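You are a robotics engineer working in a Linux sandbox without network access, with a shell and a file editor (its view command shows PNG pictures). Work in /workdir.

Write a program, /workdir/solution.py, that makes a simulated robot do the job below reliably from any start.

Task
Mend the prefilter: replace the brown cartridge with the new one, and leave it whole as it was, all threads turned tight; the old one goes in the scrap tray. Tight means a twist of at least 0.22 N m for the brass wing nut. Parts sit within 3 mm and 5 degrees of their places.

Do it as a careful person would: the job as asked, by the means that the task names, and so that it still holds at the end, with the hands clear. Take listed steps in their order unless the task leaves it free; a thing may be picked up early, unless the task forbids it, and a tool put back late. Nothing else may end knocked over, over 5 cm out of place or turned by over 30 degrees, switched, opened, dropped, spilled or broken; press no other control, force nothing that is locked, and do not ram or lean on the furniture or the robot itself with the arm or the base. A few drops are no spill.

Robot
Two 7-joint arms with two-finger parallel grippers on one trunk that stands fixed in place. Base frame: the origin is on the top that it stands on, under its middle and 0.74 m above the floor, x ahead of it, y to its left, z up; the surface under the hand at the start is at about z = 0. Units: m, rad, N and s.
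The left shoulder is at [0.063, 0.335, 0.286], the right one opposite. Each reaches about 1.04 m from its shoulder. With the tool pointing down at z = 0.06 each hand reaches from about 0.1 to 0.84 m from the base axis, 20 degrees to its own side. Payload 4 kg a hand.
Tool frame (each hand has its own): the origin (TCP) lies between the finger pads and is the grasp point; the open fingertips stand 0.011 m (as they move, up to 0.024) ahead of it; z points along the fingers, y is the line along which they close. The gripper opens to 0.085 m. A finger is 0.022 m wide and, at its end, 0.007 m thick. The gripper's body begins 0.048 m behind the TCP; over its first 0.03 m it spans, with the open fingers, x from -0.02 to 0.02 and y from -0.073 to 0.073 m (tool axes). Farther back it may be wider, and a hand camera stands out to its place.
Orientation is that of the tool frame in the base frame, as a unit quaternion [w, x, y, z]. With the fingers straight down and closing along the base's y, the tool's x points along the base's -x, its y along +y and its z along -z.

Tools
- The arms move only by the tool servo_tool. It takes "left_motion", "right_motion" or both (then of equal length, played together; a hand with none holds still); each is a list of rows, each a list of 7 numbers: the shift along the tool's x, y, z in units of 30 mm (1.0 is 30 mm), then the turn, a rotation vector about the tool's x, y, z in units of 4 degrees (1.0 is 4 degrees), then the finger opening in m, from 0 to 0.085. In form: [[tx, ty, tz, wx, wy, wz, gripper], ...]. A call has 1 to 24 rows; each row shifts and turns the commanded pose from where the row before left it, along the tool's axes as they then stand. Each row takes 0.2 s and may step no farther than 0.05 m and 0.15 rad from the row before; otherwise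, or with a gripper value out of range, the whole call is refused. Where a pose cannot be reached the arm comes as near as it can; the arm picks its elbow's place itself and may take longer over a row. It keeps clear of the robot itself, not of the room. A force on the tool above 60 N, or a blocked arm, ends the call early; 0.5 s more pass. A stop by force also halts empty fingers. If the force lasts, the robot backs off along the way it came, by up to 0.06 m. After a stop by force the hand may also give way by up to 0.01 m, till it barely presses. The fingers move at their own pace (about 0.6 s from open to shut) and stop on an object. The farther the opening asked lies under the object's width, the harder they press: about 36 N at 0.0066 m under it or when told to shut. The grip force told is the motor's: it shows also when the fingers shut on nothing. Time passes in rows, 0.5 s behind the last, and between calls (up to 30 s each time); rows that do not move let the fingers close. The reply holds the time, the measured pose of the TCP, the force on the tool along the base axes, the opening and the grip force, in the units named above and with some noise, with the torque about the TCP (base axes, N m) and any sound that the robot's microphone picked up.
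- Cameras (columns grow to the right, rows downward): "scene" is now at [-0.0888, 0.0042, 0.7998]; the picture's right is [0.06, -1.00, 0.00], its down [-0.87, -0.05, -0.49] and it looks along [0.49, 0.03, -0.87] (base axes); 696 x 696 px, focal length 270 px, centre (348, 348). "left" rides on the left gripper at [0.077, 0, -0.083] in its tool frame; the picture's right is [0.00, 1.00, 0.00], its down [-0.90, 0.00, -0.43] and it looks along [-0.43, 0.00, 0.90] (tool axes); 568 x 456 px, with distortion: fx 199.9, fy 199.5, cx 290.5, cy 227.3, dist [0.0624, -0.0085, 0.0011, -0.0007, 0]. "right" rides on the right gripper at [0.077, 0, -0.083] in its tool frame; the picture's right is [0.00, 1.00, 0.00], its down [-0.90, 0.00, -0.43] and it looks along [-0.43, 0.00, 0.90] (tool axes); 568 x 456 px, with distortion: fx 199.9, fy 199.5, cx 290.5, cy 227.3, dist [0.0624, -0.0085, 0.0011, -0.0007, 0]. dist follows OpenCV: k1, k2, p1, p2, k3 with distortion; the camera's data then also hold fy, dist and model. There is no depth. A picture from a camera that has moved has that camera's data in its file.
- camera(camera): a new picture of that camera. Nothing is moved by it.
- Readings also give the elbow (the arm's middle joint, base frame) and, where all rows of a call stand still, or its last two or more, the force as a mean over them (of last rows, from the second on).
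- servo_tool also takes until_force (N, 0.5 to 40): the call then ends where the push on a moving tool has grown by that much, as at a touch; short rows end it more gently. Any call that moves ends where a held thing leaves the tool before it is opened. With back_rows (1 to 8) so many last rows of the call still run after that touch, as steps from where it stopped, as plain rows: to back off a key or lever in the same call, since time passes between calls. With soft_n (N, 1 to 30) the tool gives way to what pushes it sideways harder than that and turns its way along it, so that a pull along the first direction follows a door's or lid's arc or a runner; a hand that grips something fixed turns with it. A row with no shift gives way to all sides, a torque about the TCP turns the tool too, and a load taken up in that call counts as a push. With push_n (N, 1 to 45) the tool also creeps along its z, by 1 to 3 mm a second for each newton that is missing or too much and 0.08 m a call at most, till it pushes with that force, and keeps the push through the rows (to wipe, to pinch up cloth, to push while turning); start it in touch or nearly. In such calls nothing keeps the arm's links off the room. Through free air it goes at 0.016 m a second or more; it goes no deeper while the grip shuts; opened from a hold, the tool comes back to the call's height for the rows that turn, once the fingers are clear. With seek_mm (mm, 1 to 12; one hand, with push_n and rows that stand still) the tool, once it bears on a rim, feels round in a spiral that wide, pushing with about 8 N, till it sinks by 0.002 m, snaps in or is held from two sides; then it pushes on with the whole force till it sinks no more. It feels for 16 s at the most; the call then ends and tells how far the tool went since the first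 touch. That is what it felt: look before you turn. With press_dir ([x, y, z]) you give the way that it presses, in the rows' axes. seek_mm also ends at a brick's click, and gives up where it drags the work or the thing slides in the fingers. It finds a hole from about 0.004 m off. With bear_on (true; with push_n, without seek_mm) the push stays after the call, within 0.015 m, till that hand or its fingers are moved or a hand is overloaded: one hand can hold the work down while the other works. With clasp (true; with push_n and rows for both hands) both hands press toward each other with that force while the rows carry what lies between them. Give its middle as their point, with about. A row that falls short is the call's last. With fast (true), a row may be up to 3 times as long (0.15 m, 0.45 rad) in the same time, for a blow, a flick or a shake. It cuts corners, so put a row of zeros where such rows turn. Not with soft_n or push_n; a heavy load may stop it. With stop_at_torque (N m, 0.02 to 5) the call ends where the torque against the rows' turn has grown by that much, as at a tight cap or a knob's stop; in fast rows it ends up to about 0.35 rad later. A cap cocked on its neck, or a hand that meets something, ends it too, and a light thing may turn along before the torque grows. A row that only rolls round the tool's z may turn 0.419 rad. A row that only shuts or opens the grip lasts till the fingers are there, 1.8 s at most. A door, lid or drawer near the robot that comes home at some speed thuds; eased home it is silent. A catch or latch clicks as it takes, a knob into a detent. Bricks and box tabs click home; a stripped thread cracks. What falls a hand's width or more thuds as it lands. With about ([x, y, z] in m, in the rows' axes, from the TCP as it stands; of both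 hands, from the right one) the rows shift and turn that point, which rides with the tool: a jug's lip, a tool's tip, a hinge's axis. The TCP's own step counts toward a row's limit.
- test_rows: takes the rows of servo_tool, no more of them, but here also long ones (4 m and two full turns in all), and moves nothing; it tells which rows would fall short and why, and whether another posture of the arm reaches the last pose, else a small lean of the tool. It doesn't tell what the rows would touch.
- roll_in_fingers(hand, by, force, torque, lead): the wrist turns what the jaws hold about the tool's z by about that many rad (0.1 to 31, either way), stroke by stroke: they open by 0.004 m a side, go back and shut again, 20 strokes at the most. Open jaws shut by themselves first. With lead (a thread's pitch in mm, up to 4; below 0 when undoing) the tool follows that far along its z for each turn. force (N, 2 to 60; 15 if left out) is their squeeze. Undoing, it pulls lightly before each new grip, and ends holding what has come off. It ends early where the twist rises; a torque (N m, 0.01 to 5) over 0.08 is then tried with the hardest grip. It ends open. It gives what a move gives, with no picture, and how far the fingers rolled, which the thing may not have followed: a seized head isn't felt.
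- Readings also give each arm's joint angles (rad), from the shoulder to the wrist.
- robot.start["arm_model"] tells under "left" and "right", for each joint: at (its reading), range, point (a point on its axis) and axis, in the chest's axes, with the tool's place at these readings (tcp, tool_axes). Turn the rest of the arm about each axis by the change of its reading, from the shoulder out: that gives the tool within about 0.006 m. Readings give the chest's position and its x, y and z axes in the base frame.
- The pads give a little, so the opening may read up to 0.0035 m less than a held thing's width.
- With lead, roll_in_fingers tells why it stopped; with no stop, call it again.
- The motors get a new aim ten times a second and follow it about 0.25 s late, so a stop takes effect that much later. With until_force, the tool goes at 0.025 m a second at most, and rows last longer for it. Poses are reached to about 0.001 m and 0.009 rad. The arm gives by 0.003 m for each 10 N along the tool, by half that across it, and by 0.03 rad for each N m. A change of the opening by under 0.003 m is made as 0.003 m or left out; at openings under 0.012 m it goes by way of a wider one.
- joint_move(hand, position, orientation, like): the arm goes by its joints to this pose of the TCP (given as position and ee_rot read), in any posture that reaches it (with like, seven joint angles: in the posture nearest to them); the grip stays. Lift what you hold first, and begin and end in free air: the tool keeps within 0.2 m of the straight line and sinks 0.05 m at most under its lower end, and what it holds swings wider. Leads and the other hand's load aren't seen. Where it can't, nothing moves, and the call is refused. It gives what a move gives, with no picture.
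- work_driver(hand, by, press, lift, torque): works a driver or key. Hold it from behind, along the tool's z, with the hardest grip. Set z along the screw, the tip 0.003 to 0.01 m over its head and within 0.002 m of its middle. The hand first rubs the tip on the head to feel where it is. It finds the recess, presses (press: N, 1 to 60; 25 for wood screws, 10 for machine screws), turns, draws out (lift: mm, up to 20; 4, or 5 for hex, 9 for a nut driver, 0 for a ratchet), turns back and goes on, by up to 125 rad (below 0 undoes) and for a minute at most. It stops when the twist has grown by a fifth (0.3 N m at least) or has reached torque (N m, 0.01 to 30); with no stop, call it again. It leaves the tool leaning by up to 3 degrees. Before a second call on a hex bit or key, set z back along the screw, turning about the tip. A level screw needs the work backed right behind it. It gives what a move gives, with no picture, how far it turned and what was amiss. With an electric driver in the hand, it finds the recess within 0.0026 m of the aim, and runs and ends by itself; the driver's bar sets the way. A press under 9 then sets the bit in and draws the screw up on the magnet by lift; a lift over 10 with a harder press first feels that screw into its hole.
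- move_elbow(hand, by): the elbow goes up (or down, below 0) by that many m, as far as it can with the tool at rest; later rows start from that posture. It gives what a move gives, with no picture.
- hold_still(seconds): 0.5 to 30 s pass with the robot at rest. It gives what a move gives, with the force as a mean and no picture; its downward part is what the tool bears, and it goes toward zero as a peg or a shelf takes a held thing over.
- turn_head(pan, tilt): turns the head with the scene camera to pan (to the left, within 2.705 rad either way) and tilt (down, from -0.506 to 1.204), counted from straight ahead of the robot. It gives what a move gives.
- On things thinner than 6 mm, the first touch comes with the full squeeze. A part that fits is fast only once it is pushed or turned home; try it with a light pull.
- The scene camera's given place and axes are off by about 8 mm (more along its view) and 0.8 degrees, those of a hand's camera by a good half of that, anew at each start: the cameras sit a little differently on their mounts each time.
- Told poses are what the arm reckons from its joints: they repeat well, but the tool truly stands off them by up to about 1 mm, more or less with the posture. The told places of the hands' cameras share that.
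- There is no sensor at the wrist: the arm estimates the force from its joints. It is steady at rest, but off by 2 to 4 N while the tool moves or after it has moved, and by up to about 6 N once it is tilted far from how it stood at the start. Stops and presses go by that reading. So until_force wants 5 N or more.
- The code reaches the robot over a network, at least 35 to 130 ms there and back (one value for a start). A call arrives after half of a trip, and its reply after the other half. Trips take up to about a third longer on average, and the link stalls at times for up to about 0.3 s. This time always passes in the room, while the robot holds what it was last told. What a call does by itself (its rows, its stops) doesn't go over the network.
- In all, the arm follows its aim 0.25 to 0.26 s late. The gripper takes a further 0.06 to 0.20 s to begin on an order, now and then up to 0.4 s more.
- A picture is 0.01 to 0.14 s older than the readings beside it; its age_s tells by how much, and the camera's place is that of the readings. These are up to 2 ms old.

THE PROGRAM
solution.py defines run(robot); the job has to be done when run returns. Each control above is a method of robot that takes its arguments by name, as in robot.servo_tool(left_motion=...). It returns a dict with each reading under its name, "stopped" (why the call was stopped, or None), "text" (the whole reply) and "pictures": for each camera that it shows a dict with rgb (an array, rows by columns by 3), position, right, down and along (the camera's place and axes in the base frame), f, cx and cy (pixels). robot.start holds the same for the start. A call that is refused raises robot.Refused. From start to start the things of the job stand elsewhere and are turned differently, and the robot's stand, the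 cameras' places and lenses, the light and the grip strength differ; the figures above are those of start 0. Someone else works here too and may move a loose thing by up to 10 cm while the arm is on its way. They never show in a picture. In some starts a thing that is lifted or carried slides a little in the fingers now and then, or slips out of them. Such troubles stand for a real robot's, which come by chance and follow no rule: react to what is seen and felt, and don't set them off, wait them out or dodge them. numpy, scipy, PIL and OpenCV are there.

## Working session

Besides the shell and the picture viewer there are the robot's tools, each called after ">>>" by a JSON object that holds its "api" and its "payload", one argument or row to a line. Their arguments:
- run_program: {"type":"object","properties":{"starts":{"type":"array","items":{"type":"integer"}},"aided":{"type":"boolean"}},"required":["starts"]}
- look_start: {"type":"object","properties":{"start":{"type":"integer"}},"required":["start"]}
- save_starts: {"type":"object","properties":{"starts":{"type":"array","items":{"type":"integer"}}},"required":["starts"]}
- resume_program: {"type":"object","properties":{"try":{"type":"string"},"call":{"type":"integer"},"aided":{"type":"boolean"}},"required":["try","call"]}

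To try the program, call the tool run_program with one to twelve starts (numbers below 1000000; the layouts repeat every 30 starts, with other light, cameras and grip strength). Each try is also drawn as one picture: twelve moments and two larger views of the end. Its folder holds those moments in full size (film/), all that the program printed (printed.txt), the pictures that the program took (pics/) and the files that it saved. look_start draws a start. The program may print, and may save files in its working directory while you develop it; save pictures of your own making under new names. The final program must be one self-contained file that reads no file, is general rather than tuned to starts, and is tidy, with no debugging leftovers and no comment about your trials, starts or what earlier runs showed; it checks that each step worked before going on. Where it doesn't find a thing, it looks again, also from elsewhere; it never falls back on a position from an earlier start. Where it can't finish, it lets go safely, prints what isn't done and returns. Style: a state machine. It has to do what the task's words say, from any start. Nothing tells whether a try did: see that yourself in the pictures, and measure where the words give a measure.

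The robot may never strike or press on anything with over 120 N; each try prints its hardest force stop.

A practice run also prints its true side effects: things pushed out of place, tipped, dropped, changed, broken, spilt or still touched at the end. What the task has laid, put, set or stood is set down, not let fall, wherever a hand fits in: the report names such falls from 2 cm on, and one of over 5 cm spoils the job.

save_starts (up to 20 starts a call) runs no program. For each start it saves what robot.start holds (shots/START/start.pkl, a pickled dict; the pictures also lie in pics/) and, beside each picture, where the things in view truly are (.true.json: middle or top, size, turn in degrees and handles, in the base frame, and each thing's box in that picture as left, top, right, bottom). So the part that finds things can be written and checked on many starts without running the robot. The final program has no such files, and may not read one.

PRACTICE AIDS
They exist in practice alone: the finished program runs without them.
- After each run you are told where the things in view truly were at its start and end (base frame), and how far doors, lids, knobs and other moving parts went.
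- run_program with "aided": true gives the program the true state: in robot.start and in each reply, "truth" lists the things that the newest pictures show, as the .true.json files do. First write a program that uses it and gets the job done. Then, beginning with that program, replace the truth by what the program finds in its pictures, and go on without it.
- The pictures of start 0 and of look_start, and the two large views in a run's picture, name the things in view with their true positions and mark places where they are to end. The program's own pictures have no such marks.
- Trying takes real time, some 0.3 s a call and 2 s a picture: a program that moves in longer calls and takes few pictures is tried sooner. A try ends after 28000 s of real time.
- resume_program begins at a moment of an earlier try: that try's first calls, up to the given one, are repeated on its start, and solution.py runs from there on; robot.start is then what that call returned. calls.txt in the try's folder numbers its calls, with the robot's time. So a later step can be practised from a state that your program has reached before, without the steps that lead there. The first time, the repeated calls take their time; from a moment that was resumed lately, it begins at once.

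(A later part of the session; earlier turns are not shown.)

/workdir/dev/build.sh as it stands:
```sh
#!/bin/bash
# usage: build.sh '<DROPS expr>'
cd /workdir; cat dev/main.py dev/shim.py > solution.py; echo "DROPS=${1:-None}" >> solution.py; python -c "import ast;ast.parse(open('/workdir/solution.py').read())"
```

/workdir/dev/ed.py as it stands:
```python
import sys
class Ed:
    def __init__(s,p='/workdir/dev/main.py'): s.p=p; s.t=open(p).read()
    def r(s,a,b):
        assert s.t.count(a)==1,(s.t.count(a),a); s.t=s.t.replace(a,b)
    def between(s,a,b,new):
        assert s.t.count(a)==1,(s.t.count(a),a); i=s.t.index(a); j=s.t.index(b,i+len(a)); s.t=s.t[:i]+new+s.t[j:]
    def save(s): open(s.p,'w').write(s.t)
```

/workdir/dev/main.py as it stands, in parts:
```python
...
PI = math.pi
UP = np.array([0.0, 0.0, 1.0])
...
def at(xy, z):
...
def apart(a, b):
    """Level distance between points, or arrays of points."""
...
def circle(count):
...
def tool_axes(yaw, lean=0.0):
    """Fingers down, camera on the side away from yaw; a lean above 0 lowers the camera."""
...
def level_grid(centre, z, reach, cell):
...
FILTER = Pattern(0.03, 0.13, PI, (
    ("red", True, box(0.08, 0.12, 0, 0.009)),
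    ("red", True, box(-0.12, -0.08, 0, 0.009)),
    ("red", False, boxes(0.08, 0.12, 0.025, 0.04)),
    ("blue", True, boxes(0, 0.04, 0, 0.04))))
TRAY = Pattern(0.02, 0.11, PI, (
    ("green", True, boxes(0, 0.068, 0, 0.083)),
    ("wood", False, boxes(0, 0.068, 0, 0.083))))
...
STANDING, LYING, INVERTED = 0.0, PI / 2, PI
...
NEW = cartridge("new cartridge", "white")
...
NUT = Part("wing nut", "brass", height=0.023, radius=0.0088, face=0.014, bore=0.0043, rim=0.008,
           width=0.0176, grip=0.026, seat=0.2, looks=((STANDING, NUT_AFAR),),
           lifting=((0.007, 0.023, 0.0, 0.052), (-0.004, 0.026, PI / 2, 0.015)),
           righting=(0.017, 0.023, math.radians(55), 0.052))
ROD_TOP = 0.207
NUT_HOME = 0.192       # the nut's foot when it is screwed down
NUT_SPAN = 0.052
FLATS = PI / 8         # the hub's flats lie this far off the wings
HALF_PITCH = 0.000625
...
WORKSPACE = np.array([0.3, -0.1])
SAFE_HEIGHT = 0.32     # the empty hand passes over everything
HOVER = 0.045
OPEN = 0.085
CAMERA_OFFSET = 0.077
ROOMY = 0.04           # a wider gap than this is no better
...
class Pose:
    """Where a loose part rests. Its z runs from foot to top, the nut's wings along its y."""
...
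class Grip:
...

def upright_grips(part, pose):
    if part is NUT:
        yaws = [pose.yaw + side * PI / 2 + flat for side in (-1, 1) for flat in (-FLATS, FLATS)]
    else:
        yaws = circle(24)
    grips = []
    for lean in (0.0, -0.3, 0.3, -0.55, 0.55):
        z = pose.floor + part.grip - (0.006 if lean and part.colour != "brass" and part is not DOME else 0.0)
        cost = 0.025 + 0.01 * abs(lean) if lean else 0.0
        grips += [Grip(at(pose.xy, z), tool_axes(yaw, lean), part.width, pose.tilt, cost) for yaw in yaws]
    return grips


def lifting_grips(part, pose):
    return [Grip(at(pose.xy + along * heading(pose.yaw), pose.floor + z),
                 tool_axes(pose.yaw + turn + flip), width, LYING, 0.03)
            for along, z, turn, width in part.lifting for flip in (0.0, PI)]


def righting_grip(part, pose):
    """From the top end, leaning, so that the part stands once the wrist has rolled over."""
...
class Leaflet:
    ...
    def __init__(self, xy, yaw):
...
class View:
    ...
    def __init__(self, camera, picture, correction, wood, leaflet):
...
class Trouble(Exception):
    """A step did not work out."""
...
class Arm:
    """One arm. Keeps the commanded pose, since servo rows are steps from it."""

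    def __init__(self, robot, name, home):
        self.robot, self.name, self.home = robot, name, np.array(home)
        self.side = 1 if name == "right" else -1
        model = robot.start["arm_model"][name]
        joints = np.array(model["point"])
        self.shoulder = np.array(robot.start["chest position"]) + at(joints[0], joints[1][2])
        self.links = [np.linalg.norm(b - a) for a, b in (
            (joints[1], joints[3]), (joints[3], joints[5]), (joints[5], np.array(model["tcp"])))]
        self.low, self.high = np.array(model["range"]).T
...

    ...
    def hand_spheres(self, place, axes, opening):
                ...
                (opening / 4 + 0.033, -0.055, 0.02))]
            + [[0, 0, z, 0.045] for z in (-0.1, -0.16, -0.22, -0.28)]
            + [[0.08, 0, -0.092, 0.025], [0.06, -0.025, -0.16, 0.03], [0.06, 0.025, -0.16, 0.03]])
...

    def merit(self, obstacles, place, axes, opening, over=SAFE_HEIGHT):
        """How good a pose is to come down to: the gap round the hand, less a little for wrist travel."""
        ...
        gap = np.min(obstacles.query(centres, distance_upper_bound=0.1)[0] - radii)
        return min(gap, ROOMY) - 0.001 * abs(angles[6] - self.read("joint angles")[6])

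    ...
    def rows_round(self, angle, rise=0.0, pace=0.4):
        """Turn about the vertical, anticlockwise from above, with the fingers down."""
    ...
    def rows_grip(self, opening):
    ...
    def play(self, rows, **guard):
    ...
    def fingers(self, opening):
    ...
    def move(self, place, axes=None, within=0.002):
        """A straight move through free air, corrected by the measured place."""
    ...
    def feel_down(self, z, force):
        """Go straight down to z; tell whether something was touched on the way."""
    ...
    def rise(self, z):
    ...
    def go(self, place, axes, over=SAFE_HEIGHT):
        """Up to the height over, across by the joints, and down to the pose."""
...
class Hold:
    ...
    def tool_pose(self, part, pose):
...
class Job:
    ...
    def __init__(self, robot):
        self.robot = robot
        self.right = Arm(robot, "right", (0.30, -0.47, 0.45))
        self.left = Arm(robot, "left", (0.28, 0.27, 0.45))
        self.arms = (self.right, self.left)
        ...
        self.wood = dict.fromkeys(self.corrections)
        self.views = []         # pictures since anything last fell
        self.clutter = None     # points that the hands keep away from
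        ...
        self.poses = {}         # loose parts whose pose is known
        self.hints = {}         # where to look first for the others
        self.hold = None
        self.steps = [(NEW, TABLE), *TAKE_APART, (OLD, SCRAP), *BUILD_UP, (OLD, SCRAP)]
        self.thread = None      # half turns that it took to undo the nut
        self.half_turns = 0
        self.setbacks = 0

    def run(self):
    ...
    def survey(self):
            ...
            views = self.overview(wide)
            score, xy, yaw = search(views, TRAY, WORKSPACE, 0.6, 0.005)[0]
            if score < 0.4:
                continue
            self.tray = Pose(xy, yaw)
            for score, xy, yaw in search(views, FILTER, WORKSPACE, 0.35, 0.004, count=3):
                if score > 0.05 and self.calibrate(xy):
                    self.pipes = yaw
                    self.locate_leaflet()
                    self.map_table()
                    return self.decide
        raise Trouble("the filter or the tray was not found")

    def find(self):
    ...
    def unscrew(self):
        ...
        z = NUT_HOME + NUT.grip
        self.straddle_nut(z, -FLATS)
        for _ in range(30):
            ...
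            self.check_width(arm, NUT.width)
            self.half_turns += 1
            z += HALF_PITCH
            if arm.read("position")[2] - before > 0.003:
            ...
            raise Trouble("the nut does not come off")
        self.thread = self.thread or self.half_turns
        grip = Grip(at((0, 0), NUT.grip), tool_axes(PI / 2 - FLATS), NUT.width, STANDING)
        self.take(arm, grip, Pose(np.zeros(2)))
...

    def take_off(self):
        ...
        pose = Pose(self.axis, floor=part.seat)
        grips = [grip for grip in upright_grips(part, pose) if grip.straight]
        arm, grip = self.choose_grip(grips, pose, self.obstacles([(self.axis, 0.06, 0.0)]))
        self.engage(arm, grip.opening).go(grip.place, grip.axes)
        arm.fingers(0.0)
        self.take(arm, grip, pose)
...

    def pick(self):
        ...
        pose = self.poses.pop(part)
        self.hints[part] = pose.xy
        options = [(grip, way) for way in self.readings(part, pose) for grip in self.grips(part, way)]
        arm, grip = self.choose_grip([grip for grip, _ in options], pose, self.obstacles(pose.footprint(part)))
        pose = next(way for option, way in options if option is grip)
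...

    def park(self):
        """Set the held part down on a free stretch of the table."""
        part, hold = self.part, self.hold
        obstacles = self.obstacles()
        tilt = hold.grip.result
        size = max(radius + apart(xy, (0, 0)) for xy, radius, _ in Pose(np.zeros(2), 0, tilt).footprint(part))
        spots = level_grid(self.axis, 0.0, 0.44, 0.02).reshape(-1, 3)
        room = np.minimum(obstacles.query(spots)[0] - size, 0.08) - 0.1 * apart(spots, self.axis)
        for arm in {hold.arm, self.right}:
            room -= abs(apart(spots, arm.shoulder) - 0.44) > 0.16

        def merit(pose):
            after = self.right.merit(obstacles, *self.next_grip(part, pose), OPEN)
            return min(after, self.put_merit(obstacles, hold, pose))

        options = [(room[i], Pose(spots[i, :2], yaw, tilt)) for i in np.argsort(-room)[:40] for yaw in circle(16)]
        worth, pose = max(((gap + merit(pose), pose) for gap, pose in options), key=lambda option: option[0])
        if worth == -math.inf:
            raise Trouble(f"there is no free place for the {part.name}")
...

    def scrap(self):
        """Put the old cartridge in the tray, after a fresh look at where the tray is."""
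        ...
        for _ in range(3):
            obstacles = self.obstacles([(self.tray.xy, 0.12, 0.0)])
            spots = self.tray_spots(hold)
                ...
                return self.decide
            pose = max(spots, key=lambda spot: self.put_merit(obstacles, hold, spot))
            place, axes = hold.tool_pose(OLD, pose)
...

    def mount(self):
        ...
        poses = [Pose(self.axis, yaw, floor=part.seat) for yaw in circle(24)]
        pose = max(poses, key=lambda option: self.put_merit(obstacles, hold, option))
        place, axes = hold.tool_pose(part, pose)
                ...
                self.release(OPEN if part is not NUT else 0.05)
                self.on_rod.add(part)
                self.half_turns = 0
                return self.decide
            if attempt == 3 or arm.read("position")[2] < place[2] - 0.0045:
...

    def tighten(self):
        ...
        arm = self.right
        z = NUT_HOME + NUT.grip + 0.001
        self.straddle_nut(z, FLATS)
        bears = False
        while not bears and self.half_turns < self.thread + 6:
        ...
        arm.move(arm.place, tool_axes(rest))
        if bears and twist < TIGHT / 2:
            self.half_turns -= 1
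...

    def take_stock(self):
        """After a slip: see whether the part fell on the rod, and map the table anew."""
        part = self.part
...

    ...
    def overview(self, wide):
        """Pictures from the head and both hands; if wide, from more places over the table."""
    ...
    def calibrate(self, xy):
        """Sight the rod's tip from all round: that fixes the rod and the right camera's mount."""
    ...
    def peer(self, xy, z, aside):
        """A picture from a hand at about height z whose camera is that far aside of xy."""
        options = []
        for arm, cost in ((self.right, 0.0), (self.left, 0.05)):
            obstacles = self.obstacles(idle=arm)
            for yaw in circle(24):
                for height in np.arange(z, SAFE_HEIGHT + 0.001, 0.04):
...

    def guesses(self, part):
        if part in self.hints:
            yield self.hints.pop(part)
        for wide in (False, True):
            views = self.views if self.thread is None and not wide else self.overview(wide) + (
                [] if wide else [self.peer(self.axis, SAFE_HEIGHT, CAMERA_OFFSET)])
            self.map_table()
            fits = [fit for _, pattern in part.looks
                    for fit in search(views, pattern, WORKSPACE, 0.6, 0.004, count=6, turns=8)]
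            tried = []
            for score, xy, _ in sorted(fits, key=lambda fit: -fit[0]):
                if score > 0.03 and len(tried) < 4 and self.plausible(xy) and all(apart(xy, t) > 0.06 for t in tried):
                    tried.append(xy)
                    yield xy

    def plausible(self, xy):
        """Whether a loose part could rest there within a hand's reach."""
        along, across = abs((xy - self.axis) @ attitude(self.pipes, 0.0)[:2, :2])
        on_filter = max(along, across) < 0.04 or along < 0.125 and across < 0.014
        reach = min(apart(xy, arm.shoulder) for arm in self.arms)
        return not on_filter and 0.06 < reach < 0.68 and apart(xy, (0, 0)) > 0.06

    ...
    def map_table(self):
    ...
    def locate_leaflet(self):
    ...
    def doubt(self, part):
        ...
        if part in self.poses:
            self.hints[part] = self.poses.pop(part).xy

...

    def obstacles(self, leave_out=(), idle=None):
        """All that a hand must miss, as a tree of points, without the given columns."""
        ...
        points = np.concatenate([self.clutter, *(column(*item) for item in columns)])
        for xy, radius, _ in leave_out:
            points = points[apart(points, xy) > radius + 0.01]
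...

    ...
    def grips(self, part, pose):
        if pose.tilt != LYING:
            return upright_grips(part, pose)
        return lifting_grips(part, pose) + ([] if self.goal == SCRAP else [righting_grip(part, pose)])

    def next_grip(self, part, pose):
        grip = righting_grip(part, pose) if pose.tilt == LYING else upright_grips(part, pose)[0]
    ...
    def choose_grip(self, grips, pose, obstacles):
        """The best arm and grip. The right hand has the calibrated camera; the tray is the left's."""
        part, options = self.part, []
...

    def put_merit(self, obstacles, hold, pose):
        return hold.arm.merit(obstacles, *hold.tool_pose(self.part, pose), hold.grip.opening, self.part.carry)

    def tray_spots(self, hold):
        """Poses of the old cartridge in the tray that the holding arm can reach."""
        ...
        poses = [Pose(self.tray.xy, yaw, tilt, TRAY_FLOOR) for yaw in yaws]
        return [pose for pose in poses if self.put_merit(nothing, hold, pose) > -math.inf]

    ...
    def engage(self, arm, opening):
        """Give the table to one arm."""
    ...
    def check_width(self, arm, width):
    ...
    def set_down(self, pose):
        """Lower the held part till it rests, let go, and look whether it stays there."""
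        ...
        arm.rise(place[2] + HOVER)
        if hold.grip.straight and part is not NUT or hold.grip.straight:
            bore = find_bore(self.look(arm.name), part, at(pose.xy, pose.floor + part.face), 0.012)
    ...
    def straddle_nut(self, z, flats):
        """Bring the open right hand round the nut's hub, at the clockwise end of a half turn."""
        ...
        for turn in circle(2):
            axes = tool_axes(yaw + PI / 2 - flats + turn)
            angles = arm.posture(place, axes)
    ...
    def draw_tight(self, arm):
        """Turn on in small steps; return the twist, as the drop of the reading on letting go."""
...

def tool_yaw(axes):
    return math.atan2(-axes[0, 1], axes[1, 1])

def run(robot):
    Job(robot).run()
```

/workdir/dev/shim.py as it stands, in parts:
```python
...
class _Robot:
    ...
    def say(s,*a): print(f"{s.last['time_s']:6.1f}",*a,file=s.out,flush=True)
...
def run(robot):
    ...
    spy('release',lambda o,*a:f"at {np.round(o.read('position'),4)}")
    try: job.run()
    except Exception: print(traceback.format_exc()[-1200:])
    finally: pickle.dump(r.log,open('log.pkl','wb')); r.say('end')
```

View /workdir/dev/m1.png

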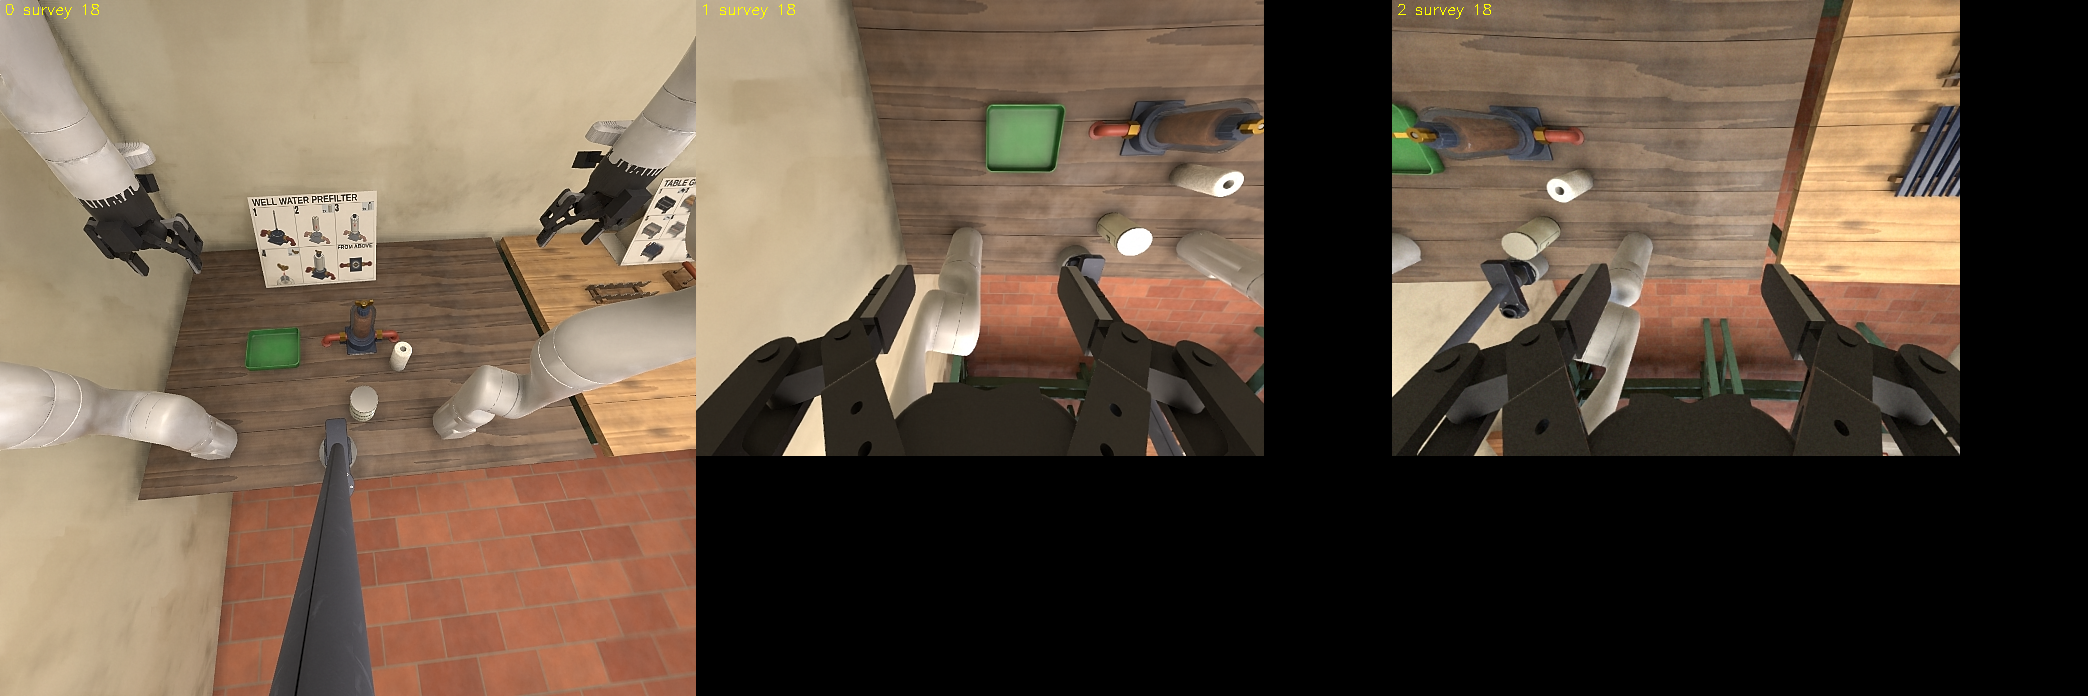

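```bash
cd /workdir/dev; cat > x.py <<'EOF'
from ed import *
e=Ed()
e.between('def upright_grips','def lifting_grips','''def upright_grips(part, pose, leans=(0.0,)):
    if part is NUT:
        yaws = [pose.yaw + side * PI / 2 + flat for side in (-1, 1) for flat in (-FLATS, FLATS)]
    else:
        yaws = circle(24)
    place = at(pose.xy, pose.floor + part.grip)
    return [Grip(place, tool_axes(yaw, lean), part.width, pose.tilt, 0.025 + 0.01 * abs(lean) if lean else 0.0)
            for lean in leans for yaw in yaws]


''')
e.r('''    def __init__(self, robot, name, home):
        self.robot, self.name, self.home = robot, name, np.array(home)
''','''    def __init__(self, robot, name):
        self.robot, self.name, self.home = robot, name, np.array(HOMES[name])
        self.neighbour = next(home for other, home in HOMES.items() if other != name)
''')
e.r('''Arm(robot, "right", (0.30, -0.47, 0.45))''','''Arm(robot, "right")''')
e.r('''Arm(robot, "left", (0.28, 0.27, 0.45))''','''Arm(robot, "left")''')
e.r('''SAFE_HEIGHT = 0.32''','''HOMES = {"right": (0.30, -0.47, 0.45), "left": (0.28, 0.27, 0.45)}
SAFE_HEIGHT = 0.32''')
e.r('''        return min(gap, ROOMY) - 0.001''','''        gap = min(gap, np.min(apart(centres, self.neighbour)) - 0.1)
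        return min(gap, ROOMY) - 0.001''')
e.r("for z in (-0.1, -0.16, -0.22, -0.28)]","for z in (-0.1, -0.16, -0.22, -0.28, -0.33)]")
e.r("self.views = []         # pictures since anything last fell","self.views = []         # the latest pictures")
e.r("self.hints = {}         # where to look first for the others","self.hints = {}         # for the others, the places to look at first")
e.between('''            score, xy, yaw = search(views, TRAY, WORKSPACE''','''        raise Trouble("the filter or''','''            score, xy, yaw = search(views, TRAY, WORKSPACE, 0.6, 0.005)[0]
            if score < 0.25:
                continue
            self.tray = Pose(xy, yaw)
            for score, xy, _ in search(views, FILTER, WORKSPACE, 0.35, 0.004, count=3):
                if score > 0.01 and self.calibrate(xy):
                    self.pipes = search(self.views, FILTER, self.axis, 0.002, 0.002)[0][2]
                    self.locate_leaflet()
                    self.map_table()
                    self.hints[NEW] = self.candidates(NEW, self.views)[:2]
                    return self.decide
''')
e.r("self.straddle_nut(z, -FLATS)","self.straddle_nut(z, FLATS)\n        half_turns = 0")
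e.r('''            self.half_turns += 1
            z += HALF_PITCH''','''            half_turns += 1
            z += HALF_PITCH''')
e.r('''        self.thread = self.thread or self.half_turns
        grip = Grip(at((0, 0), NUT.grip), tool_axes(PI / 2 - FLATS), NUT.width, STANDING)''','''        self.thread, self.half_turns = max(self.thread, half_turns), 0
        grip = Grip(at((0, 0), NUT.grip), tool_axes(PI / 2 + FLATS), NUT.width, STANDING)''')
e.r('''        self.thread = None      # half turns that it took to undo the nut
        self.half_turns = 0
''','''        self.thread = 0         # half turns that it took to undo the nut
        self.half_turns = 0     # and those that it has been done up by since
''')
e.between('''        grips = [grip for grip in upright_grips(part, pose) if grip.straight]''','''        arm.fingers(0.0)''','''        arm, grip = self.choose_grip(upright_grips(part, pose), self.obstacles([(self.axis, 0.06)]))
        self.engage(arm, grip.opening).go(grip.place + HOVER * UP, grip.axes)
        if arm.feel_down(grip.place[2], 10):  # it hangs on the rod above its seat
            arm.move(arm.place + 0.011 * UP)
''')
e.r("self.hints[part] = pose.xy\n        options","self.hints[part] = [pose.xy]\n        options")
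e.r("[grip for grip, _ in options], pose, self","[grip for grip, _ in options], self")
e.between('''        part, hold = self.part, self.hold
        obstacles = self.obstacles()
        tilt''','''    def scrap(self)''','''        part, hold = self.part, self.hold
        obstacles = self.obstacles()
        size = part.height / 2 if hold.grip.result == LYING and part is not NUT else max(part.radius, NUT_SPAN / 2)
        spots = level_grid(self.axis, 0.0, 0.45, 0.025).reshape(-1, 3)
        room = np.minimum(obstacles.query(spots)[0] - size, 0.08) - 0.1 * apart(spots, self.axis)
        for arm in (hold.arm, self.right):
            room -= abs(apart(spots, arm.shoulder) - 0.42) > 0.14
        options = [(room[i], Pose(spots[i, :2], yaw, hold.grip.result))
                   for i in np.argsort(-room)[:16] for yaw in circle(12)]
        merits = [gap + min(self.put_merit(obstacles, pose), self.regrip_merit(obstacles, pose))
                  for gap, pose in options]
        if max(merits) == -math.inf:
            raise Trouble(f"there is no free place for the {part.name}")
        return self.set_down(options[np.argmax(merits)][1])

''')
e.r("self.obstacles([(self.tray.xy, 0.12, 0.0)])","self.obstacles([(self.tray.xy, 0.12)])")
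e.r("self.obstacles([(self.axis, 0.06, 0.0)])\n        poses","self.obstacles([(self.axis, 0.06)])\n        poses")
e.r("self.put_merit(obstacles, hold, spot)","self.put_merit(obstacles, spot)")
e.r("self.put_merit(obstacles, hold, option)","self.put_merit(obstacles, option)")
e.r('''                self.on_rod.add(part)
                self.half_turns = 0
''','''                self.on_rod.add(part)
''')
e.between('''        z = NUT_HOME + NUT.grip + 0.001
''','''        if bears and twist <''','''        self.straddle_nut(NUT_HOME + NUT.grip + 0.001, -FLATS)
        rest, bears = arm.axes, False
        while not bears and self.half_turns < self.thread + 6:
            arm.play(arm.rows_grip(0.07) + arm.rows_round(PI))
            bears = arm.play(arm.rows_grip(0.0) + arm.rows_round(-PI, pace=0.2), stop_at_torque=0.7)
            self.check_width(arm, NUT.width)
            self.half_turns += 1
        twist = self.draw_tight(arm) if bears else 0.0
        arm.fingers(0.07)
        arm.rise(ROD_TOP + 0.05)
        arm.move(arm.place, rest)
''')
e.r('''        self.hold = None
        self.views = []
''','''        self.hold = None
''')
e.r("see whether the part fell on the rod, and map the table anew.","see whether the part fell on the rod.")
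e.r('''            obstacles = self.obstacles(idle=arm)
''','')
e.r('''        options = []
        for arm, cost in''','''        obstacles, options = self.obstacles(), []
        for arm, cost in''')
e.between('    def guesses(self','    def plausible','''    def guesses(self, part):
        yield from self.hints.pop(part, [])
        for wide in (False, True):
            views = self.overview(wide) + [self.peer(self.axis, SAFE_HEIGHT, CAMERA_OFFSET)]
            yield from self.candidates(part, views)[:4]

    def candidates(self, part, views):
        """The likeliest places of a part, taking its ways of resting in turn."""
        ranked = []
        for _, pattern in part.looks:
            fits = search(views, pattern, WORKSPACE, 0.6, 0.004, count=8, turns=12)
            ranked += enumerate(xy for score, xy, _ in fits if score > 0.03 and self.plausible(xy))
        places = []
        for _, xy in sorted(ranked, key=lambda entry: entry[0]):
            if all(apart(xy, place) > 0.06 for place in places):
                places.append(xy)
        return places

''')
e.r("0.06 < reach < 0.68","0.08 < reach < 0.68")
e.r("self.hints[part] = self.poses.pop(part).xy","self.hints[part] = [self.poses.pop(part).xy]")
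e.r("def obstacles(self, leave_out=(), idle=None):","def obstacles(self, leave_out=()):")
e.r("        for xy, radius, _ in leave_out:","        for xy, radius, *_ in leave_out:")
e.r("            return upright_grips(part, pose)\n","            return upright_grips(part, pose, (0.0, -0.3, 0.3, -0.55, 0.55))\n")
e.between('    def next_grip(','        """The best arm','''    def choose_grip(self, grips, obstacles):
''')
e.between('    def put_merit(','    def tray_spots','''    def put_merit(self, obstacles, pose):
        part, hold = self.part, self.hold
        return hold.arm.merit(obstacles, *hold.tool_pose(part, pose), hold.grip.opening, part.carry)

    def regrip_merit(self, obstacles, pose):
        """How well the right hand could take the part up again from that pose."""
        part = self.part
        grips = [righting_grip(part, pose)] if pose.tilt == LYING else upright_grips(part, pose)[::3]
        return max(self.right.merit(obstacles, grip.place, grip.axes, OPEN, part.carry) for grip in grips)

''')
e.r("self.put_merit(nothing, hold, pose)","self.put_merit(nothing, pose)")
e.r("        self.hints[part] = pose.xy\n","        self.hints[part] = [pose.xy]\n")
e.r("if hold.grip.straight and part is not NUT or hold.grip.straight:","if hold.grip.straight:")
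e.r("tool_axes(yaw + PI / 2 - flats + turn)","tool_axes(yaw + PI / 2 + flats + turn)")
e.between('def tool_yaw(','def run(robot)','')
e.save()
e=Ed('shim.py')
e.r('''    try: job.run()''','''    global search
    plain=search
    def search(views,pattern,*a,**k):
        o=plain(views,pattern,*a,**k); who=[f.name for f in traceback.extract_stack()[-4:-1] if f.name not in('<listcomp>','g')][-1]
        r.say('      search',who,f"z{pattern.z:.3f} n{len(views)}",' '.join(f"{s:.2f}@{x[0]:.3f},{x[1]:.3f}" for s,x,y in o[:3])); return o
    try: job.run()''')
e.r("    finally: pickle.dump","    finally: search=plain; pickle.dump")
e.save()
EOF
python x.py; ./build.sh None; python -m pyflakes main.py 2>/dev/null
```

```text
(no output)
```

>>> {"api": "run_program", "payload": {
  "starts": [0,16,21,22,23,24],
  "aided": true
}}

```text
start 0: the program ran to its end; ended at 598 s after 231 calls; force stops 0; side effects: none; picture: runs/018_start0/film.png
truly, at the start (base frame, m): cartridge middle [0.259, -0.21, 0.055], turned 42.0 degrees; clear filter dome middle [0.36, -0.1, 0.119], turned -90.0 degrees; brass wing nut middle [0.36, -0.1, 0.204], turned -90.0 degrees; brown cartridge middle [0.36, -0.1, 0.108], turned -90.0 degrees; scrap top [0.34, 0.19, 0.004], turned -90.0 degrees; scrap tray middle [0.34, 0.19, 0.015], turned -90.0 degrees; food tin middle [0.12, -0.08, 0.053], turned -97.0 degrees; leaflet middle [0.712, 0.025, 0.133], turned -89.0 degrees
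truly, at the end (base frame, m): cartridge middle [0.36, -0.101, 0.108], turned 42.0 degrees; clear filter dome middle [0.36, -0.099, 0.119], turned -107.0 degrees; brass wing nut middle [0.36, -0.1, 0.204], turned 70.0 degrees; brown cartridge middle [0.334, 0.19, 0.059], turned -59.0 degrees; scrap top [0.34, 0.19, 0.004], turned -90.0 degrees
The new cartridge is on the table.
The wing nut is on the table.
The dome is on the table.
The brown cartridge is in the scrap tray.
The new cartridge is on the filter.
The dome is on the filter.
The nut took a twist of 1.05 N m.
The wing nut is on the filter.
find: it found no way there; nothing moved
The brown cartridge is in the scrap tray.
Done: the new cartridge is in, the nut is tight, the old cartridge is in the tray.

start 16: the program ran to its end; ended at 610 s after 226 calls; force stops 0; side effects: none; picture: runs/018_start16/film.png
truly, at the start (base frame, m): cartridge middle [0.066, -0.196, 0.055], turned 103.0 degrees; clear filter dome middle [0.21, -0.15, 0.119], turned -90.0 degrees; brass wing nut middle [0.21, -0.15, 0.204], turned -90.0 degrees; brown cartridge middle [0.21, -0.15, 0.108], turned -90.0 degrees; scrap top [0.19, 0.14, 0.004], turned -90.0 degrees; leaflet middle [0.519, -0.132, 0.133], turned -81.0 degrees
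truly, at the end (base frame, m): cartridge middle [0.209, -0.151, 0.108], turned -167.0 degrees; clear filter dome middle [0.209, -0.15, 0.119], turned -90.0 degrees; brass wing nut middle [0.21, -0.15, 0.204], turned 71.0 degrees; brown cartridge middle [0.186, 0.139, 0.059], turned 180.0 degrees; scrap top [0.19, 0.14, 0.004], turned -90.0 degrees
The new cartridge is on the table.
The wing nut is on the table.
The dome is on the table.
The brown cartridge is in the scrap tray.
The new cartridge is on the filter.
The dome is on the filter.
The nut took a twist of 0.95 N m.
The wing nut is on the filter.
The brown cartridge is in the scrap tray.
Done: the new cartridge is in, the nut is tight, the old cartridge is in the tray.

start 21: the program ran to its end; ended at 814 s after 422 calls; force stops 0; side effects: none; picture: runs/018_start21/film.png
truly, at the start (base frame, m): cartridge middle [0.268, -0.17, 0.055], turned -53.0 degrees; clear filter dome middle [0.36, -0.1, 0.119], turned -90.0 degrees; brass wing nut middle [0.36, -0.1, 0.204], turned -90.0 degrees; brown cartridge middle [0.36, -0.1, 0.108], turned -90.0 degrees; scrap top [0.34, 0.19, 0.004], turned -90.0 degrees; scrap tray middle [0.34, 0.19, 0.015], turned -90.0 degrees; leaflet middle [0.645, 0.02, 0.133], turned -73.0 degrees; food tin middle [0.12, -0.08, 0.053], turned -97.0 degrees
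truly, at the end (base frame, m): cartridge middle [0.361, -0.1, 0.108], turned -53.0 degrees; clear filter dome middle [0.361, -0.1, 0.119], turned -106.0 degrees; brass wing nut middle [0.36, -0.1, 0.204], turned 64.0 degrees; brown cartridge middle [0.341, 0.189, 0.059], turned -60.0 degrees; scrap top [0.34, 0.19, 0.004], turned -90.0 degrees
The new cartridge is on the table.
The wing nut is on the table.
The dome is on the table.
The brown cartridge is in the scrap tray.
The new cartridge is on the filter.
pick: the right hand fell short of its aim
pick: the right hand fell short of its aim
The dome is on the filter.
The nut took a twist of 1.09 N m.
The wing nut is on the filter.
find: it found no way there; nothing moved
find: it found no way there; nothing moved
find: it found no way there; nothing moved
find: it found no way there; nothing moved
find: it found no way there; nothing moved
find: it found no way there; nothing moved
find: it found no way there; nothing moved
find: it found no way there; nothing moved
find: it found no way there; nothing moved
find: it found no way there; nothing moved
find: it found no way there; nothing moved
find: it found no way there; nothing moved
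find: it found no way there; nothing moved
find: it found no way there; nothing moved
Not done: the brown cartridge is not yet safely in the scrap tray.

start 22: the program ran to its end; ended at 1889 s after 752 calls; force stops 0; side effects: none; picture: runs/018_start22/film.png
truly, at the start (base frame, m): cartridge middle [0.343, -0.251, 0.055], turned -98.0 degrees; clear filter dome middle [0.36, -0.1, 0.119], turned -90.0 degrees; brass wing nut middle [0.36, -0.1, 0.204], turned -90.0 degrees; brown cartridge middle [0.36, -0.1, 0.108], turned -90.0 degrees; scrap top [0.34, 0.19, 0.004], turned -90.0 degrees; leaflet middle [0.658, 0.012, 0.133], turned -104.0 degrees; scrap tray middle [0.34, 0.19, 0.015], turned -90.0 degrees
truly, at the end (base frame, m): cartridge middle [0.36, -0.1, 0.108], turned -83.0 degrees; clear filter dome middle [0.359, -0.1, 0.119], turned -99.0 degrees; brass wing nut middle [0.36, -0.1, 0.204], turned 126.0 degrees; brown cartridge middle [0.341, 0.2, 0.059], turned -56.0 degrees; scrap top [0.34, 0.19, 0.004], turned -90.0 degrees
The new cartridge is on the table.
The wing nut is on the table.
The dome is on the table.
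The brown cartridge is in the scrap tray.
pick: the right hand fell short of its aim
The new cartridge is on the filter.
The dome is on the filter.
pick: the right hand fell short of its aim
pick: the part slipped out of the fingers
pick: the part slipped out of the fingers
pick: the part slipped out of the fingers
pick: the fingers closed to 0.014 m, not on the wing nut
pick: the fingers closed to 0.033 m, not on the wing nut
park: the part slipped out of the fingers
pick: the part slipped out of the fingers
park: the part slipped out of the fingers
pick: the part slipped out of the fingers
pick: the part slipped out of the fingers
The nut took a twist of 1.15 N m.
The wing nut is on the filter.
The brown cartridge is in the scrap tray.
Done: the new cartridge is in, the nut is tight, the old cartridge is in the tray.

start 23: the program ran to its end; ended at 593 s after 218 calls; force stops 0; side effects: none; picture: runs/018_start23/film.png
truly, at the start (base frame, m): cartridge middle [0.386, -0.265, 0.055], turned 74.0 degrees; clear filter dome middle [0.36, 0.0, 0.119], turned -90.0 degrees; brass wing nut middle [0.36, 0.0, 0.204], turned -90.0 degrees; brown cartridge middle [0.36, 0.0, 0.108], turned -90.0 degrees; scrap top [0.34, 0.29, 0.004], turned -90.0 degrees; food tin middle [0.12, 0.02, 0.053], turned -97.0 degrees; leaflet middle [0.638, 0.08, 0.133], turned -84.0 degrees; scrap tray middle [0.34, 0.29, 0.015], turned -90.0 degrees
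truly, at the end (base frame, m): cartridge middle [0.36, 0.0, 0.108], turned 105.0 degrees; clear filter dome middle [0.36, 0.0, 0.119], turned 97.0 degrees; brass wing nut middle [0.36, 0.0, 0.204], turned 130.0 degrees; brown cartridge middle [0.345, 0.295, 0.059], turned -54.0 degrees; scrap top [0.34, 0.29, 0.004], turned -90.0 degrees; scrap tray middle [0.34, 0.29, 0.015], turned -90.0 degrees
The new cartridge is on the table.
The wing nut is on the table.
The dome is on the table.
The brown cartridge is in the scrap tray.
The new cartridge is on the filter.
The dome is on the filter.
The nut took a twist of 0.95 N m.
The wing nut is on the filter.
The brown cartridge is in the scrap tray.
Done: the new cartridge is in, the nut is tight, the old cartridge is in the tray.

start 24: the program ran to its end; ended at 575 s after 212 calls; force stops 0; side effects: none; picture: runs/018_start24/film.png
truly, at the start (base frame, m): cartridge middle [0.339, -0.19, 0.055], turned 101.0 degrees; clear filter dome middle [0.36, 0.0, 0.119], turned -90.0 degrees; brass wing nut middle [0.36, 0.0, 0.204], turned -90.0 degrees; brown cartridge middle [0.36, 0.0, 0.108], turned -90.0 degrees; scrap top [0.34, 0.29, 0.004], turned -90.0 degrees; food tin middle [0.12, 0.02, 0.053], turned -97.0 degrees
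truly, at the end (base frame, m): cartridge middle [0.36, 0.0, 0.108], turned 115.0 degrees; clear filter dome middle [0.36, 0.0, 0.119], turned -76.0 degrees; brass wing nut middle [0.36, 0.0, 0.204], turned 95.0 degrees; brown cartridge middle [0.341, 0.295, 0.059], turned -46.0 degrees; scrap top [0.34, 0.29, 0.004], turned -90.0 degrees; scrap tray middle [0.34, 0.29, 0.015], turned -90.0 degrees
The new cartridge is on the table.
The wing nut is on the table.
The dome is on the table.
The brown cartridge is in the scrap tray.
The new cartridge is on the filter.
The dome is on the filter.
The nut took a twist of 0.87 N m.
The wing nut is on the filter.
The brown cartridge is in the scrap tray.
Done: the new cartridge is in, the nut is tight, the old cartridge is in the tray.
```

```bash
cd /workdir; cat > dev/tr.sh <<'EOF'
#!/bin/bash
# tr.sh run from to
awk -v a=${2:-0} -v b=${3:-99999} '$1>=a && $1<=b' /workdir/runs/$1/trace.txt | grep -v -e 'check_width 0.017' -e 'as much as was asked' | sed -e 's/; the commanded pose.*//' -e 's/  */ /g' | cut -c1-${4:-170}
EOF
chmod +x dev/tr.sh; dev/tr.sh 018_start22 380 1250; grep -n -B3 -A1 'TROUBLE' runs/018_start21/trace.txt | head -24 | cut -c1-200
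```

```text
 395.2 NOTE the right tool went since the first touch: [-0.0006, -0.0007, -0.0005]
 399.0 release at [ 0.3582 -0.1005 0.1957]
 399.0 pick wing nut
 399.0 choose_grip right [ 0.485 -0.273 0.026] z [-0. -0. -1.] w 0.0176 result 0.0 merit 0.039
 418.6 TROUBLE Trouble('the right hand fell short of its aim') [ 0.485 -0.274 0.071] [0.28 0.27 0.45]
 418.6 back_off wing nut
 422.6 find wing nut
 425.2 search examine z0.012 n2 0.94@0.485,-0.275 0.08@0.383,-0.179 0.00@0.509,-0.231
 454.1 search examine_nut z0.016 n1 1.00@0.485,-0.274
 454.1 examine at [ 0.485 -0.273] -> [ 0.4845 -0.274 ] yaw 150 tilt 0 | true [0.485, -0.275, 0.012] yaw 59.0 tilt 0
 454.1 pick wing nut
 454.1 choose_grip right [ 0.484 -0.274 0.026] z [ 0. 0. -1.] w 0.0176 result 0.0 merit 0.037
 480.7 centre_over [ 0.4849 -0.2731] yaw 150 tilt 0 | true [0.485, -0.275, 0.012] yaw 59.0 tilt 0
 487.6 NOTE stopped in row 6 (right hand): the held thing left the tool
 487.6 TROUBLE Slipped('the part slipped out of the fingers') [ 0.485 -0.273 0.173] [0.28 0.27 0.45]
 487.6 take_stock wing nut
 494.2 search take_stock z0.214 n1 0.00@0.347,-0.111
 494.2 find wing nut
 508.6 search candidates z0.012 n4 0.85@0.548,-0.300 0.36@0.336,0.224 0.29@0.364,-0.148
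 513.2 search examine z0.012 n2 0.99@0.548,-0.310 0.01@0.568,-0.264 0.00@0.508,-0.340
 525.6 search examine_nut z0.011 n1 0.86@0.548,-0.310
 525.6 examine at [ 0.548 -0.3 ] -> [ 0.5475 -0.31 ] yaw 150 tilt 90 | true [0.548, -0.311, 0.009] yaw 59.0 tilt 90
 525.6 pick wing nut
 525.6 choose_grip right [ 0.541 -0.307 0.023] z [-0. 0. -1.] w 0.052 result 1.6 merit 0.039
 552.1 check_width 0.0517 z 0.0246 Tz -0.03
 555.5 park wing nut
 579.6 release at [ 0.4631 -0.28 0.0241]
 580.7 set_down [ 0.4595 -0.2743] yaw 300 tilt 90 seen None | true [0.548, -0.311, 0.009] yaw 59.0 tilt 90
 580.7 find wing nut
 587.2 search examine z0.012 n2 0.99@0.457,-0.274 0.48@0.375,-0.162 0.07@0.505,-0.260
 599.5 search examine_nut z0.011 n1 0.95@0.460,-0.273
 599.5 examine at [ 0.459 -0.274] -> [ 0.4605 -0.2728] yaw 297 tilt 90 | true [0.46, -0.274, 0.009] yaw -151.0 tilt 90
 599.5 pick wing nut
 599.5 choose_grip right [ 0.468 -0.288 0.023] z [-0.37 0.73 -0.57] w 0.052 result 0.0 merit 0.039
 624.6 check_width 0.0508 z 0.0256 Tz -0.18
 625.6 NOTE stopped in row 2 (right hand): the held thing left the tool
 625.6 TROUBLE Slipped('the part slipped out of the fingers') [ 0.468 -0.287 0.075] [0.28 0.27 0.45]
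 625.6 take_stock wing nut
 633.5 search take_stock z0.214 n1 0.00@0.347,-0.111
 633.5 find wing nut
 646.9 search candidates z0.012 n4 0.73@0.456,-0.268 0.34@0.336,0.224 0.29@0.364,-0.148
 650.9 search examine z0.012 n2 0.99@0.458,-0.272 0.62@0.370,-0.158 0.05@0.416,-0.300
 663.2 search examine_nut z0.011 n1 0.91@0.456,-0.275
 663.2 examine at [ 0.456 -0.268] -> [ 0.456 -0.2745] yaw 294 tilt 90 | true [0.456, -0.274, 0.009] yaw -154.0 tilt 90
 663.2 pick wing nut
 663.2 choose_grip right [ 0.454 -0.271 0.026] z [-0. -0. -1.] w 0.015 result 1.6 merit 0.040
 686.0 check_width 0.0188 z 0.0265 Tz -0.05
 688.8 park wing nut
 706.0 release at [ 0.5103 -0.2698 0.0265]
 707.0 set_down [ 0.5095 -0.2743] yaw 270 tilt 90 seen None | true [0.456, -0.274, 0.009] yaw -154.0 tilt 90
 707.0 find wing nut
 714.4 search examine z0.012 n2 0.98@0.509,-0.270 0.02@0.463,-0.290 0.01@0.557,-0.284
 726.8 search examine_nut z0.011 n1 0.92@0.509,-0.272
 726.8 examine at [ 0.509 -0.274] -> [ 0.5095 -0.2723] yaw 270 tilt 90 | true [0.51, -0.273, 0.009] yaw -179.0 tilt 90
 726.8 pick wing nut
 726.8 choose_grip right [ 0.509 -0.289 0.023] z [ 0. 0.82 -0.57] w 0.052 result 0.0 merit 0.037
 754.9 check_width 0.0517 z 0.0230 Tz -0.28
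 757.5 park wing nut
 784.7 release at [ 0.4773 -0.2874 0.0265]
 785.6 set_down [ 0.4845 -0.2743] yaw 60 tilt 0 seen None | true [0.51, -0.273, 0.009] yaw -179.0 tilt 90
 785.6 find wing nut
 794.7 search examine z0.012 n2 0.93@0.482,-0.274 0.05@0.384,-0.178 0.01@0.432,-0.268
 821.7 search examine_nut z0.015 n1 1.00@0.482,-0.275
 821.7 examine at [ 0.484 -0.274] -> [ 0.4829 -0.2757] yaw 76 tilt 0 | true [0.483, -0.276, 0.012] yaw -15.0 tilt 0
 821.7 pick wing nut
 821.7 choose_grip right [ 0.483 -0.276 0.026] z [-0. 0. -1.] w 0.0176 result 0.0 merit 0.040
 840.1 centre_over [ 0.4824 -0.2748] yaw 76 tilt 0 | true [0.483, -0.276, 0.012] yaw -15.0 tilt 0
 846.2 NOTE stopped in row 5 (right hand): the held thing left the tool
 846.2 TROUBLE Slipped('the part slipped out of the fingers') [ 0.482 -0.275 0.151] [0.28 0.27 0.45]
 846.2 take_stock wing nut
 852.8 search take_stock z0.214 n1 0.00@0.347,-0.111
 852.8 find wing nut
 864.0 search candidates z0.012 n4 0.78@0.504,-0.236 0.36@0.336,0.224 0.29@0.364,-0.148
 869.0 search examine z0.012 n2 0.97@0.506,-0.240 0.26@0.382,-0.168 0.00@0.554,-0.254
 881.4 search examine_nut z0.011 n1 0.46@0.506,-0.239
 881.4 examine at [ 0.504 -0.236] -> [ 0.5055 -0.2385] yaw 45 tilt 90 | true [0.507, -0.243, 0.01] yaw -37.0 tilt 133
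 881.4 pick wing nut
 881.4 choose_grip right [ 0.51 -0.234 0.023] z [ 0. 0. -1.] w 0.052 result 1.6 merit 0.038
 909.8 check_width 0.0519 z 0.0242 Tz -0.12
 913.1 park wing nut
 932.0 release at [ 0.4845 -0.3167 0.0236]
 933.0 set_down [ 0.4845 -0.3243] yaw 90 tilt 90 seen None | true [0.507, -0.243, 0.01] yaw -37.0 tilt 133
 933.0 find wing nut
 939.4 search examine z0.012 n2 0.98@0.484,-0.324 0.00@0.530,-0.304 0.00@0.478,-0.416
 951.6 search examine_nut z0.011 n1 0.51@0.486,-0.323
 951.6 examine at [ 0.484 -0.324] -> [ 0.486 -0.3233] yaw 105 tilt 90 | true [0.485, -0.326, 0.01] yaw 9.0 tilt 133
 951.6 pick wing nut
 951.6 choose_grip right [ 0.484 -0.317 0.023] z [-0. 0. -1.] w 0.052 result 1.6 merit 0.040
 974.0 check_width 0.0519 z 0.0242 Tz 0.15
 976.8 park wing nut
 993.7 release at [ 0.4844 -0.3169 0.0241]
 994.7 set_down [ 0.4845 -0.3243] yaw 90 tilt 90 seen None | true [0.485, -0.326, 0.01] yaw 9.0 tilt 133
 994.7 find wing nut
1001.1 search examine z0.012 n2 0.98@0.484,-0.324 0.00@0.534,-0.322 0.00@0.482,-0.416
1013.4 search examine_nut z0.011 n1 0.50@0.486,-0.324
1013.4 examine at [ 0.484 -0.324] -> [ 0.486 -0.3238] yaw 90 tilt 90 | true [0.485, -0.326, 0.01] yaw -6.0 tilt 133
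1013.4 pick wing nut
1013.4 choose_grip right [ 0.486 -0.307 0.023] z [-0. -0.82 -0.57] w 0.052 result 0.0 merit 0.039
1037.3 TROUBLE Trouble('the fingers closed to 0.014 m, not on the wing nut') [ 0.486 -0.308 0.023] [0.28 0.27 0.45]
1037.3 back_off wing nut
1041.9 find wing nut
1048.0 search examine z0.012 n2 0.98@0.498,-0.342 0.00@0.546,-0.356 0.00@0.358,-0.326
1060.4 search examine_nut z0.011 n1 0.84@0.498,-0.343
1060.4 examine at [ 0.486 -0.324] -> [ 0.4985 -0.3433] yaw 51 tilt 90 | true [0.498, -0.345, 0.009] yaw -39.0 tilt 90
1060.4 pick wing nut
1060.4 choose_grip right [ 0.503 -0.338 0.023] z [ 0. 0. -1.] w 0.052 result 1.6 merit 0.040
1082.4 TROUBLE Trouble('the fingers closed to 0.033 m, not on the wing nut') [ 0.506 -0.336 0.034] [0.28 0.27 0.45]
1082.4 back_off wing nut
1088.6 find wing nut
1093.8 search examine z0.012 n2 0.99@0.502,-0.341 0.02@0.550,-0.355 0.01@0.478,-0.297
1107.1 search examine_nut z0.011 n1 0.93@0.503,-0.342
1107.1 examine at [ 0.498 -0.343] -> [ 0.503 -0.3423] yaw 45 tilt 90 | true [0.503, -0.343, 0.009] yaw -46.0 tilt 90
1107.1 pick wing nut
1107.1 choose_grip right [ 0.508 -0.337 0.023] z [ 0. 0. -1.] w 0.052 result 1.6 merit 0.040
1130.8 check_width 0.0517 z 0.0240 Tz -0.14
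1134.1 park wing nut
1142.8 NOTE heard: thud | stopped in row 15 (right hand): the held thing left the tool
1142.8 TROUBLE Slipped('the part slipped out of the fingers') [ 0.484 -0.318 0.19 ] [0.28 0.27 0.45]
1142.8 take_stock wing nut
1149.7 search take_stock z0.214 n1 0.00@0.347,-0.111
1149.7 find wing nut
1163.4 search candidates z0.012 n4 0.48@0.660,-0.444 0.36@0.336,0.224 0.29@0.364,-0.148
1169.8 search examine z0.012 n2 0.95@0.662,-0.462 0.00@0.658,-0.550 0.00@0.662,-0.356
1200.7 search examine_nut z0.022 n1 0.84@0.663,-0.463
1200.7 examine at [ 0.66 -0.444] -> [ 0.6629 -0.4627] yaw 54 tilt 180 | true [0.663, -0.464, 0.012] yaw 145.0 tilt 180
1200.7 pick wing nut
1200.7 choose_grip right [ 0.663 -0.463 0.026] z [ 0. -0. -1.] w 0.0176 result 3.1 merit 0.040
1223.5 park wing nut
1241.9 release at [ 0.4846 -0.2744 0.0278]
1246.2 set_down [ 0.4845 -0.2743] yaw 60 tilt 180 seen None | true [0.663, -0.464, 0.012] yaw 145.0 tilt 180
1246.2 find wing nut
53- 331.0    release at [ 0.3596 -0.0997  0.1642]
54- 331.0 pick dome
55- 331.0    choose_grip right [ 0.36  -0.35   0.151] z [ 0. -0. -1.] w 0.035 result 0.0 merit 0.040
56: 344.4    TROUBLE Trouble('the right hand fell short of its aim') [ 0.359 -0.348  0.196] [0.28  0.27  0.451]
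57- 344.4 back_off dome
--
61- 351.3    examine at [ 0.36 -0.35] -> [ 0.3601 -0.35  ] yaw 0 tilt 0 | true [0.36, -0.35, 0.074] yaw -151.0 tilt 0
62- 351.3 pick dome
63- 351.3    choose_grip right [ 0.36  -0.35   0.151] z [ 0. -0. -1.] w 0.035 result 0.0 merit 0.040
64: 362.9    TROUBLE Trouble('the right hand fell short of its aim') [ 0.36  -0.349  0.195] [0.28 0.27 0.45]
65- 362.9 back_off dome
--
98- 577.4    NOTE stopped in row 5 (right hand): the torque grew by the amount asked; the commanded pose is now the measured one
99- 577.4    check_width 0.0177 z 0.2194 Tz -0.09
100- 587.8 find brown cartridge
101: 604.8    TROUBLE Refused('it found no way there; nothing moved') [ 0.3  -0.47  0.45] [0.28 0.27 0.45]
102- 604.8 back_off brown cartridge
103- 606.5 find brown cartridge
104- 613.4       search candidates z0.110 n4 0.64@0.340,0.196 0.34@0.384,-0.692 0.33@0.300,0.164
105- 613.4       search candidates z0.026 n4 0.55@0.368,0.196 0.32@0.316,0.200 0.27@0.336,0.152
106: 616.4    TROUBLE Refused('it found no way there; nothing moved') [0.34 0.12 0.32] [0.28 0.27 0.45]
107- 616.4 back_off brown cartridge
108- 618.3 find brown cartridge
109- 629.7       search candidates z0.110 n4 0.64@0.340,0.196 0.34@0.436,-0.684 0.33@0.300,0.164
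```

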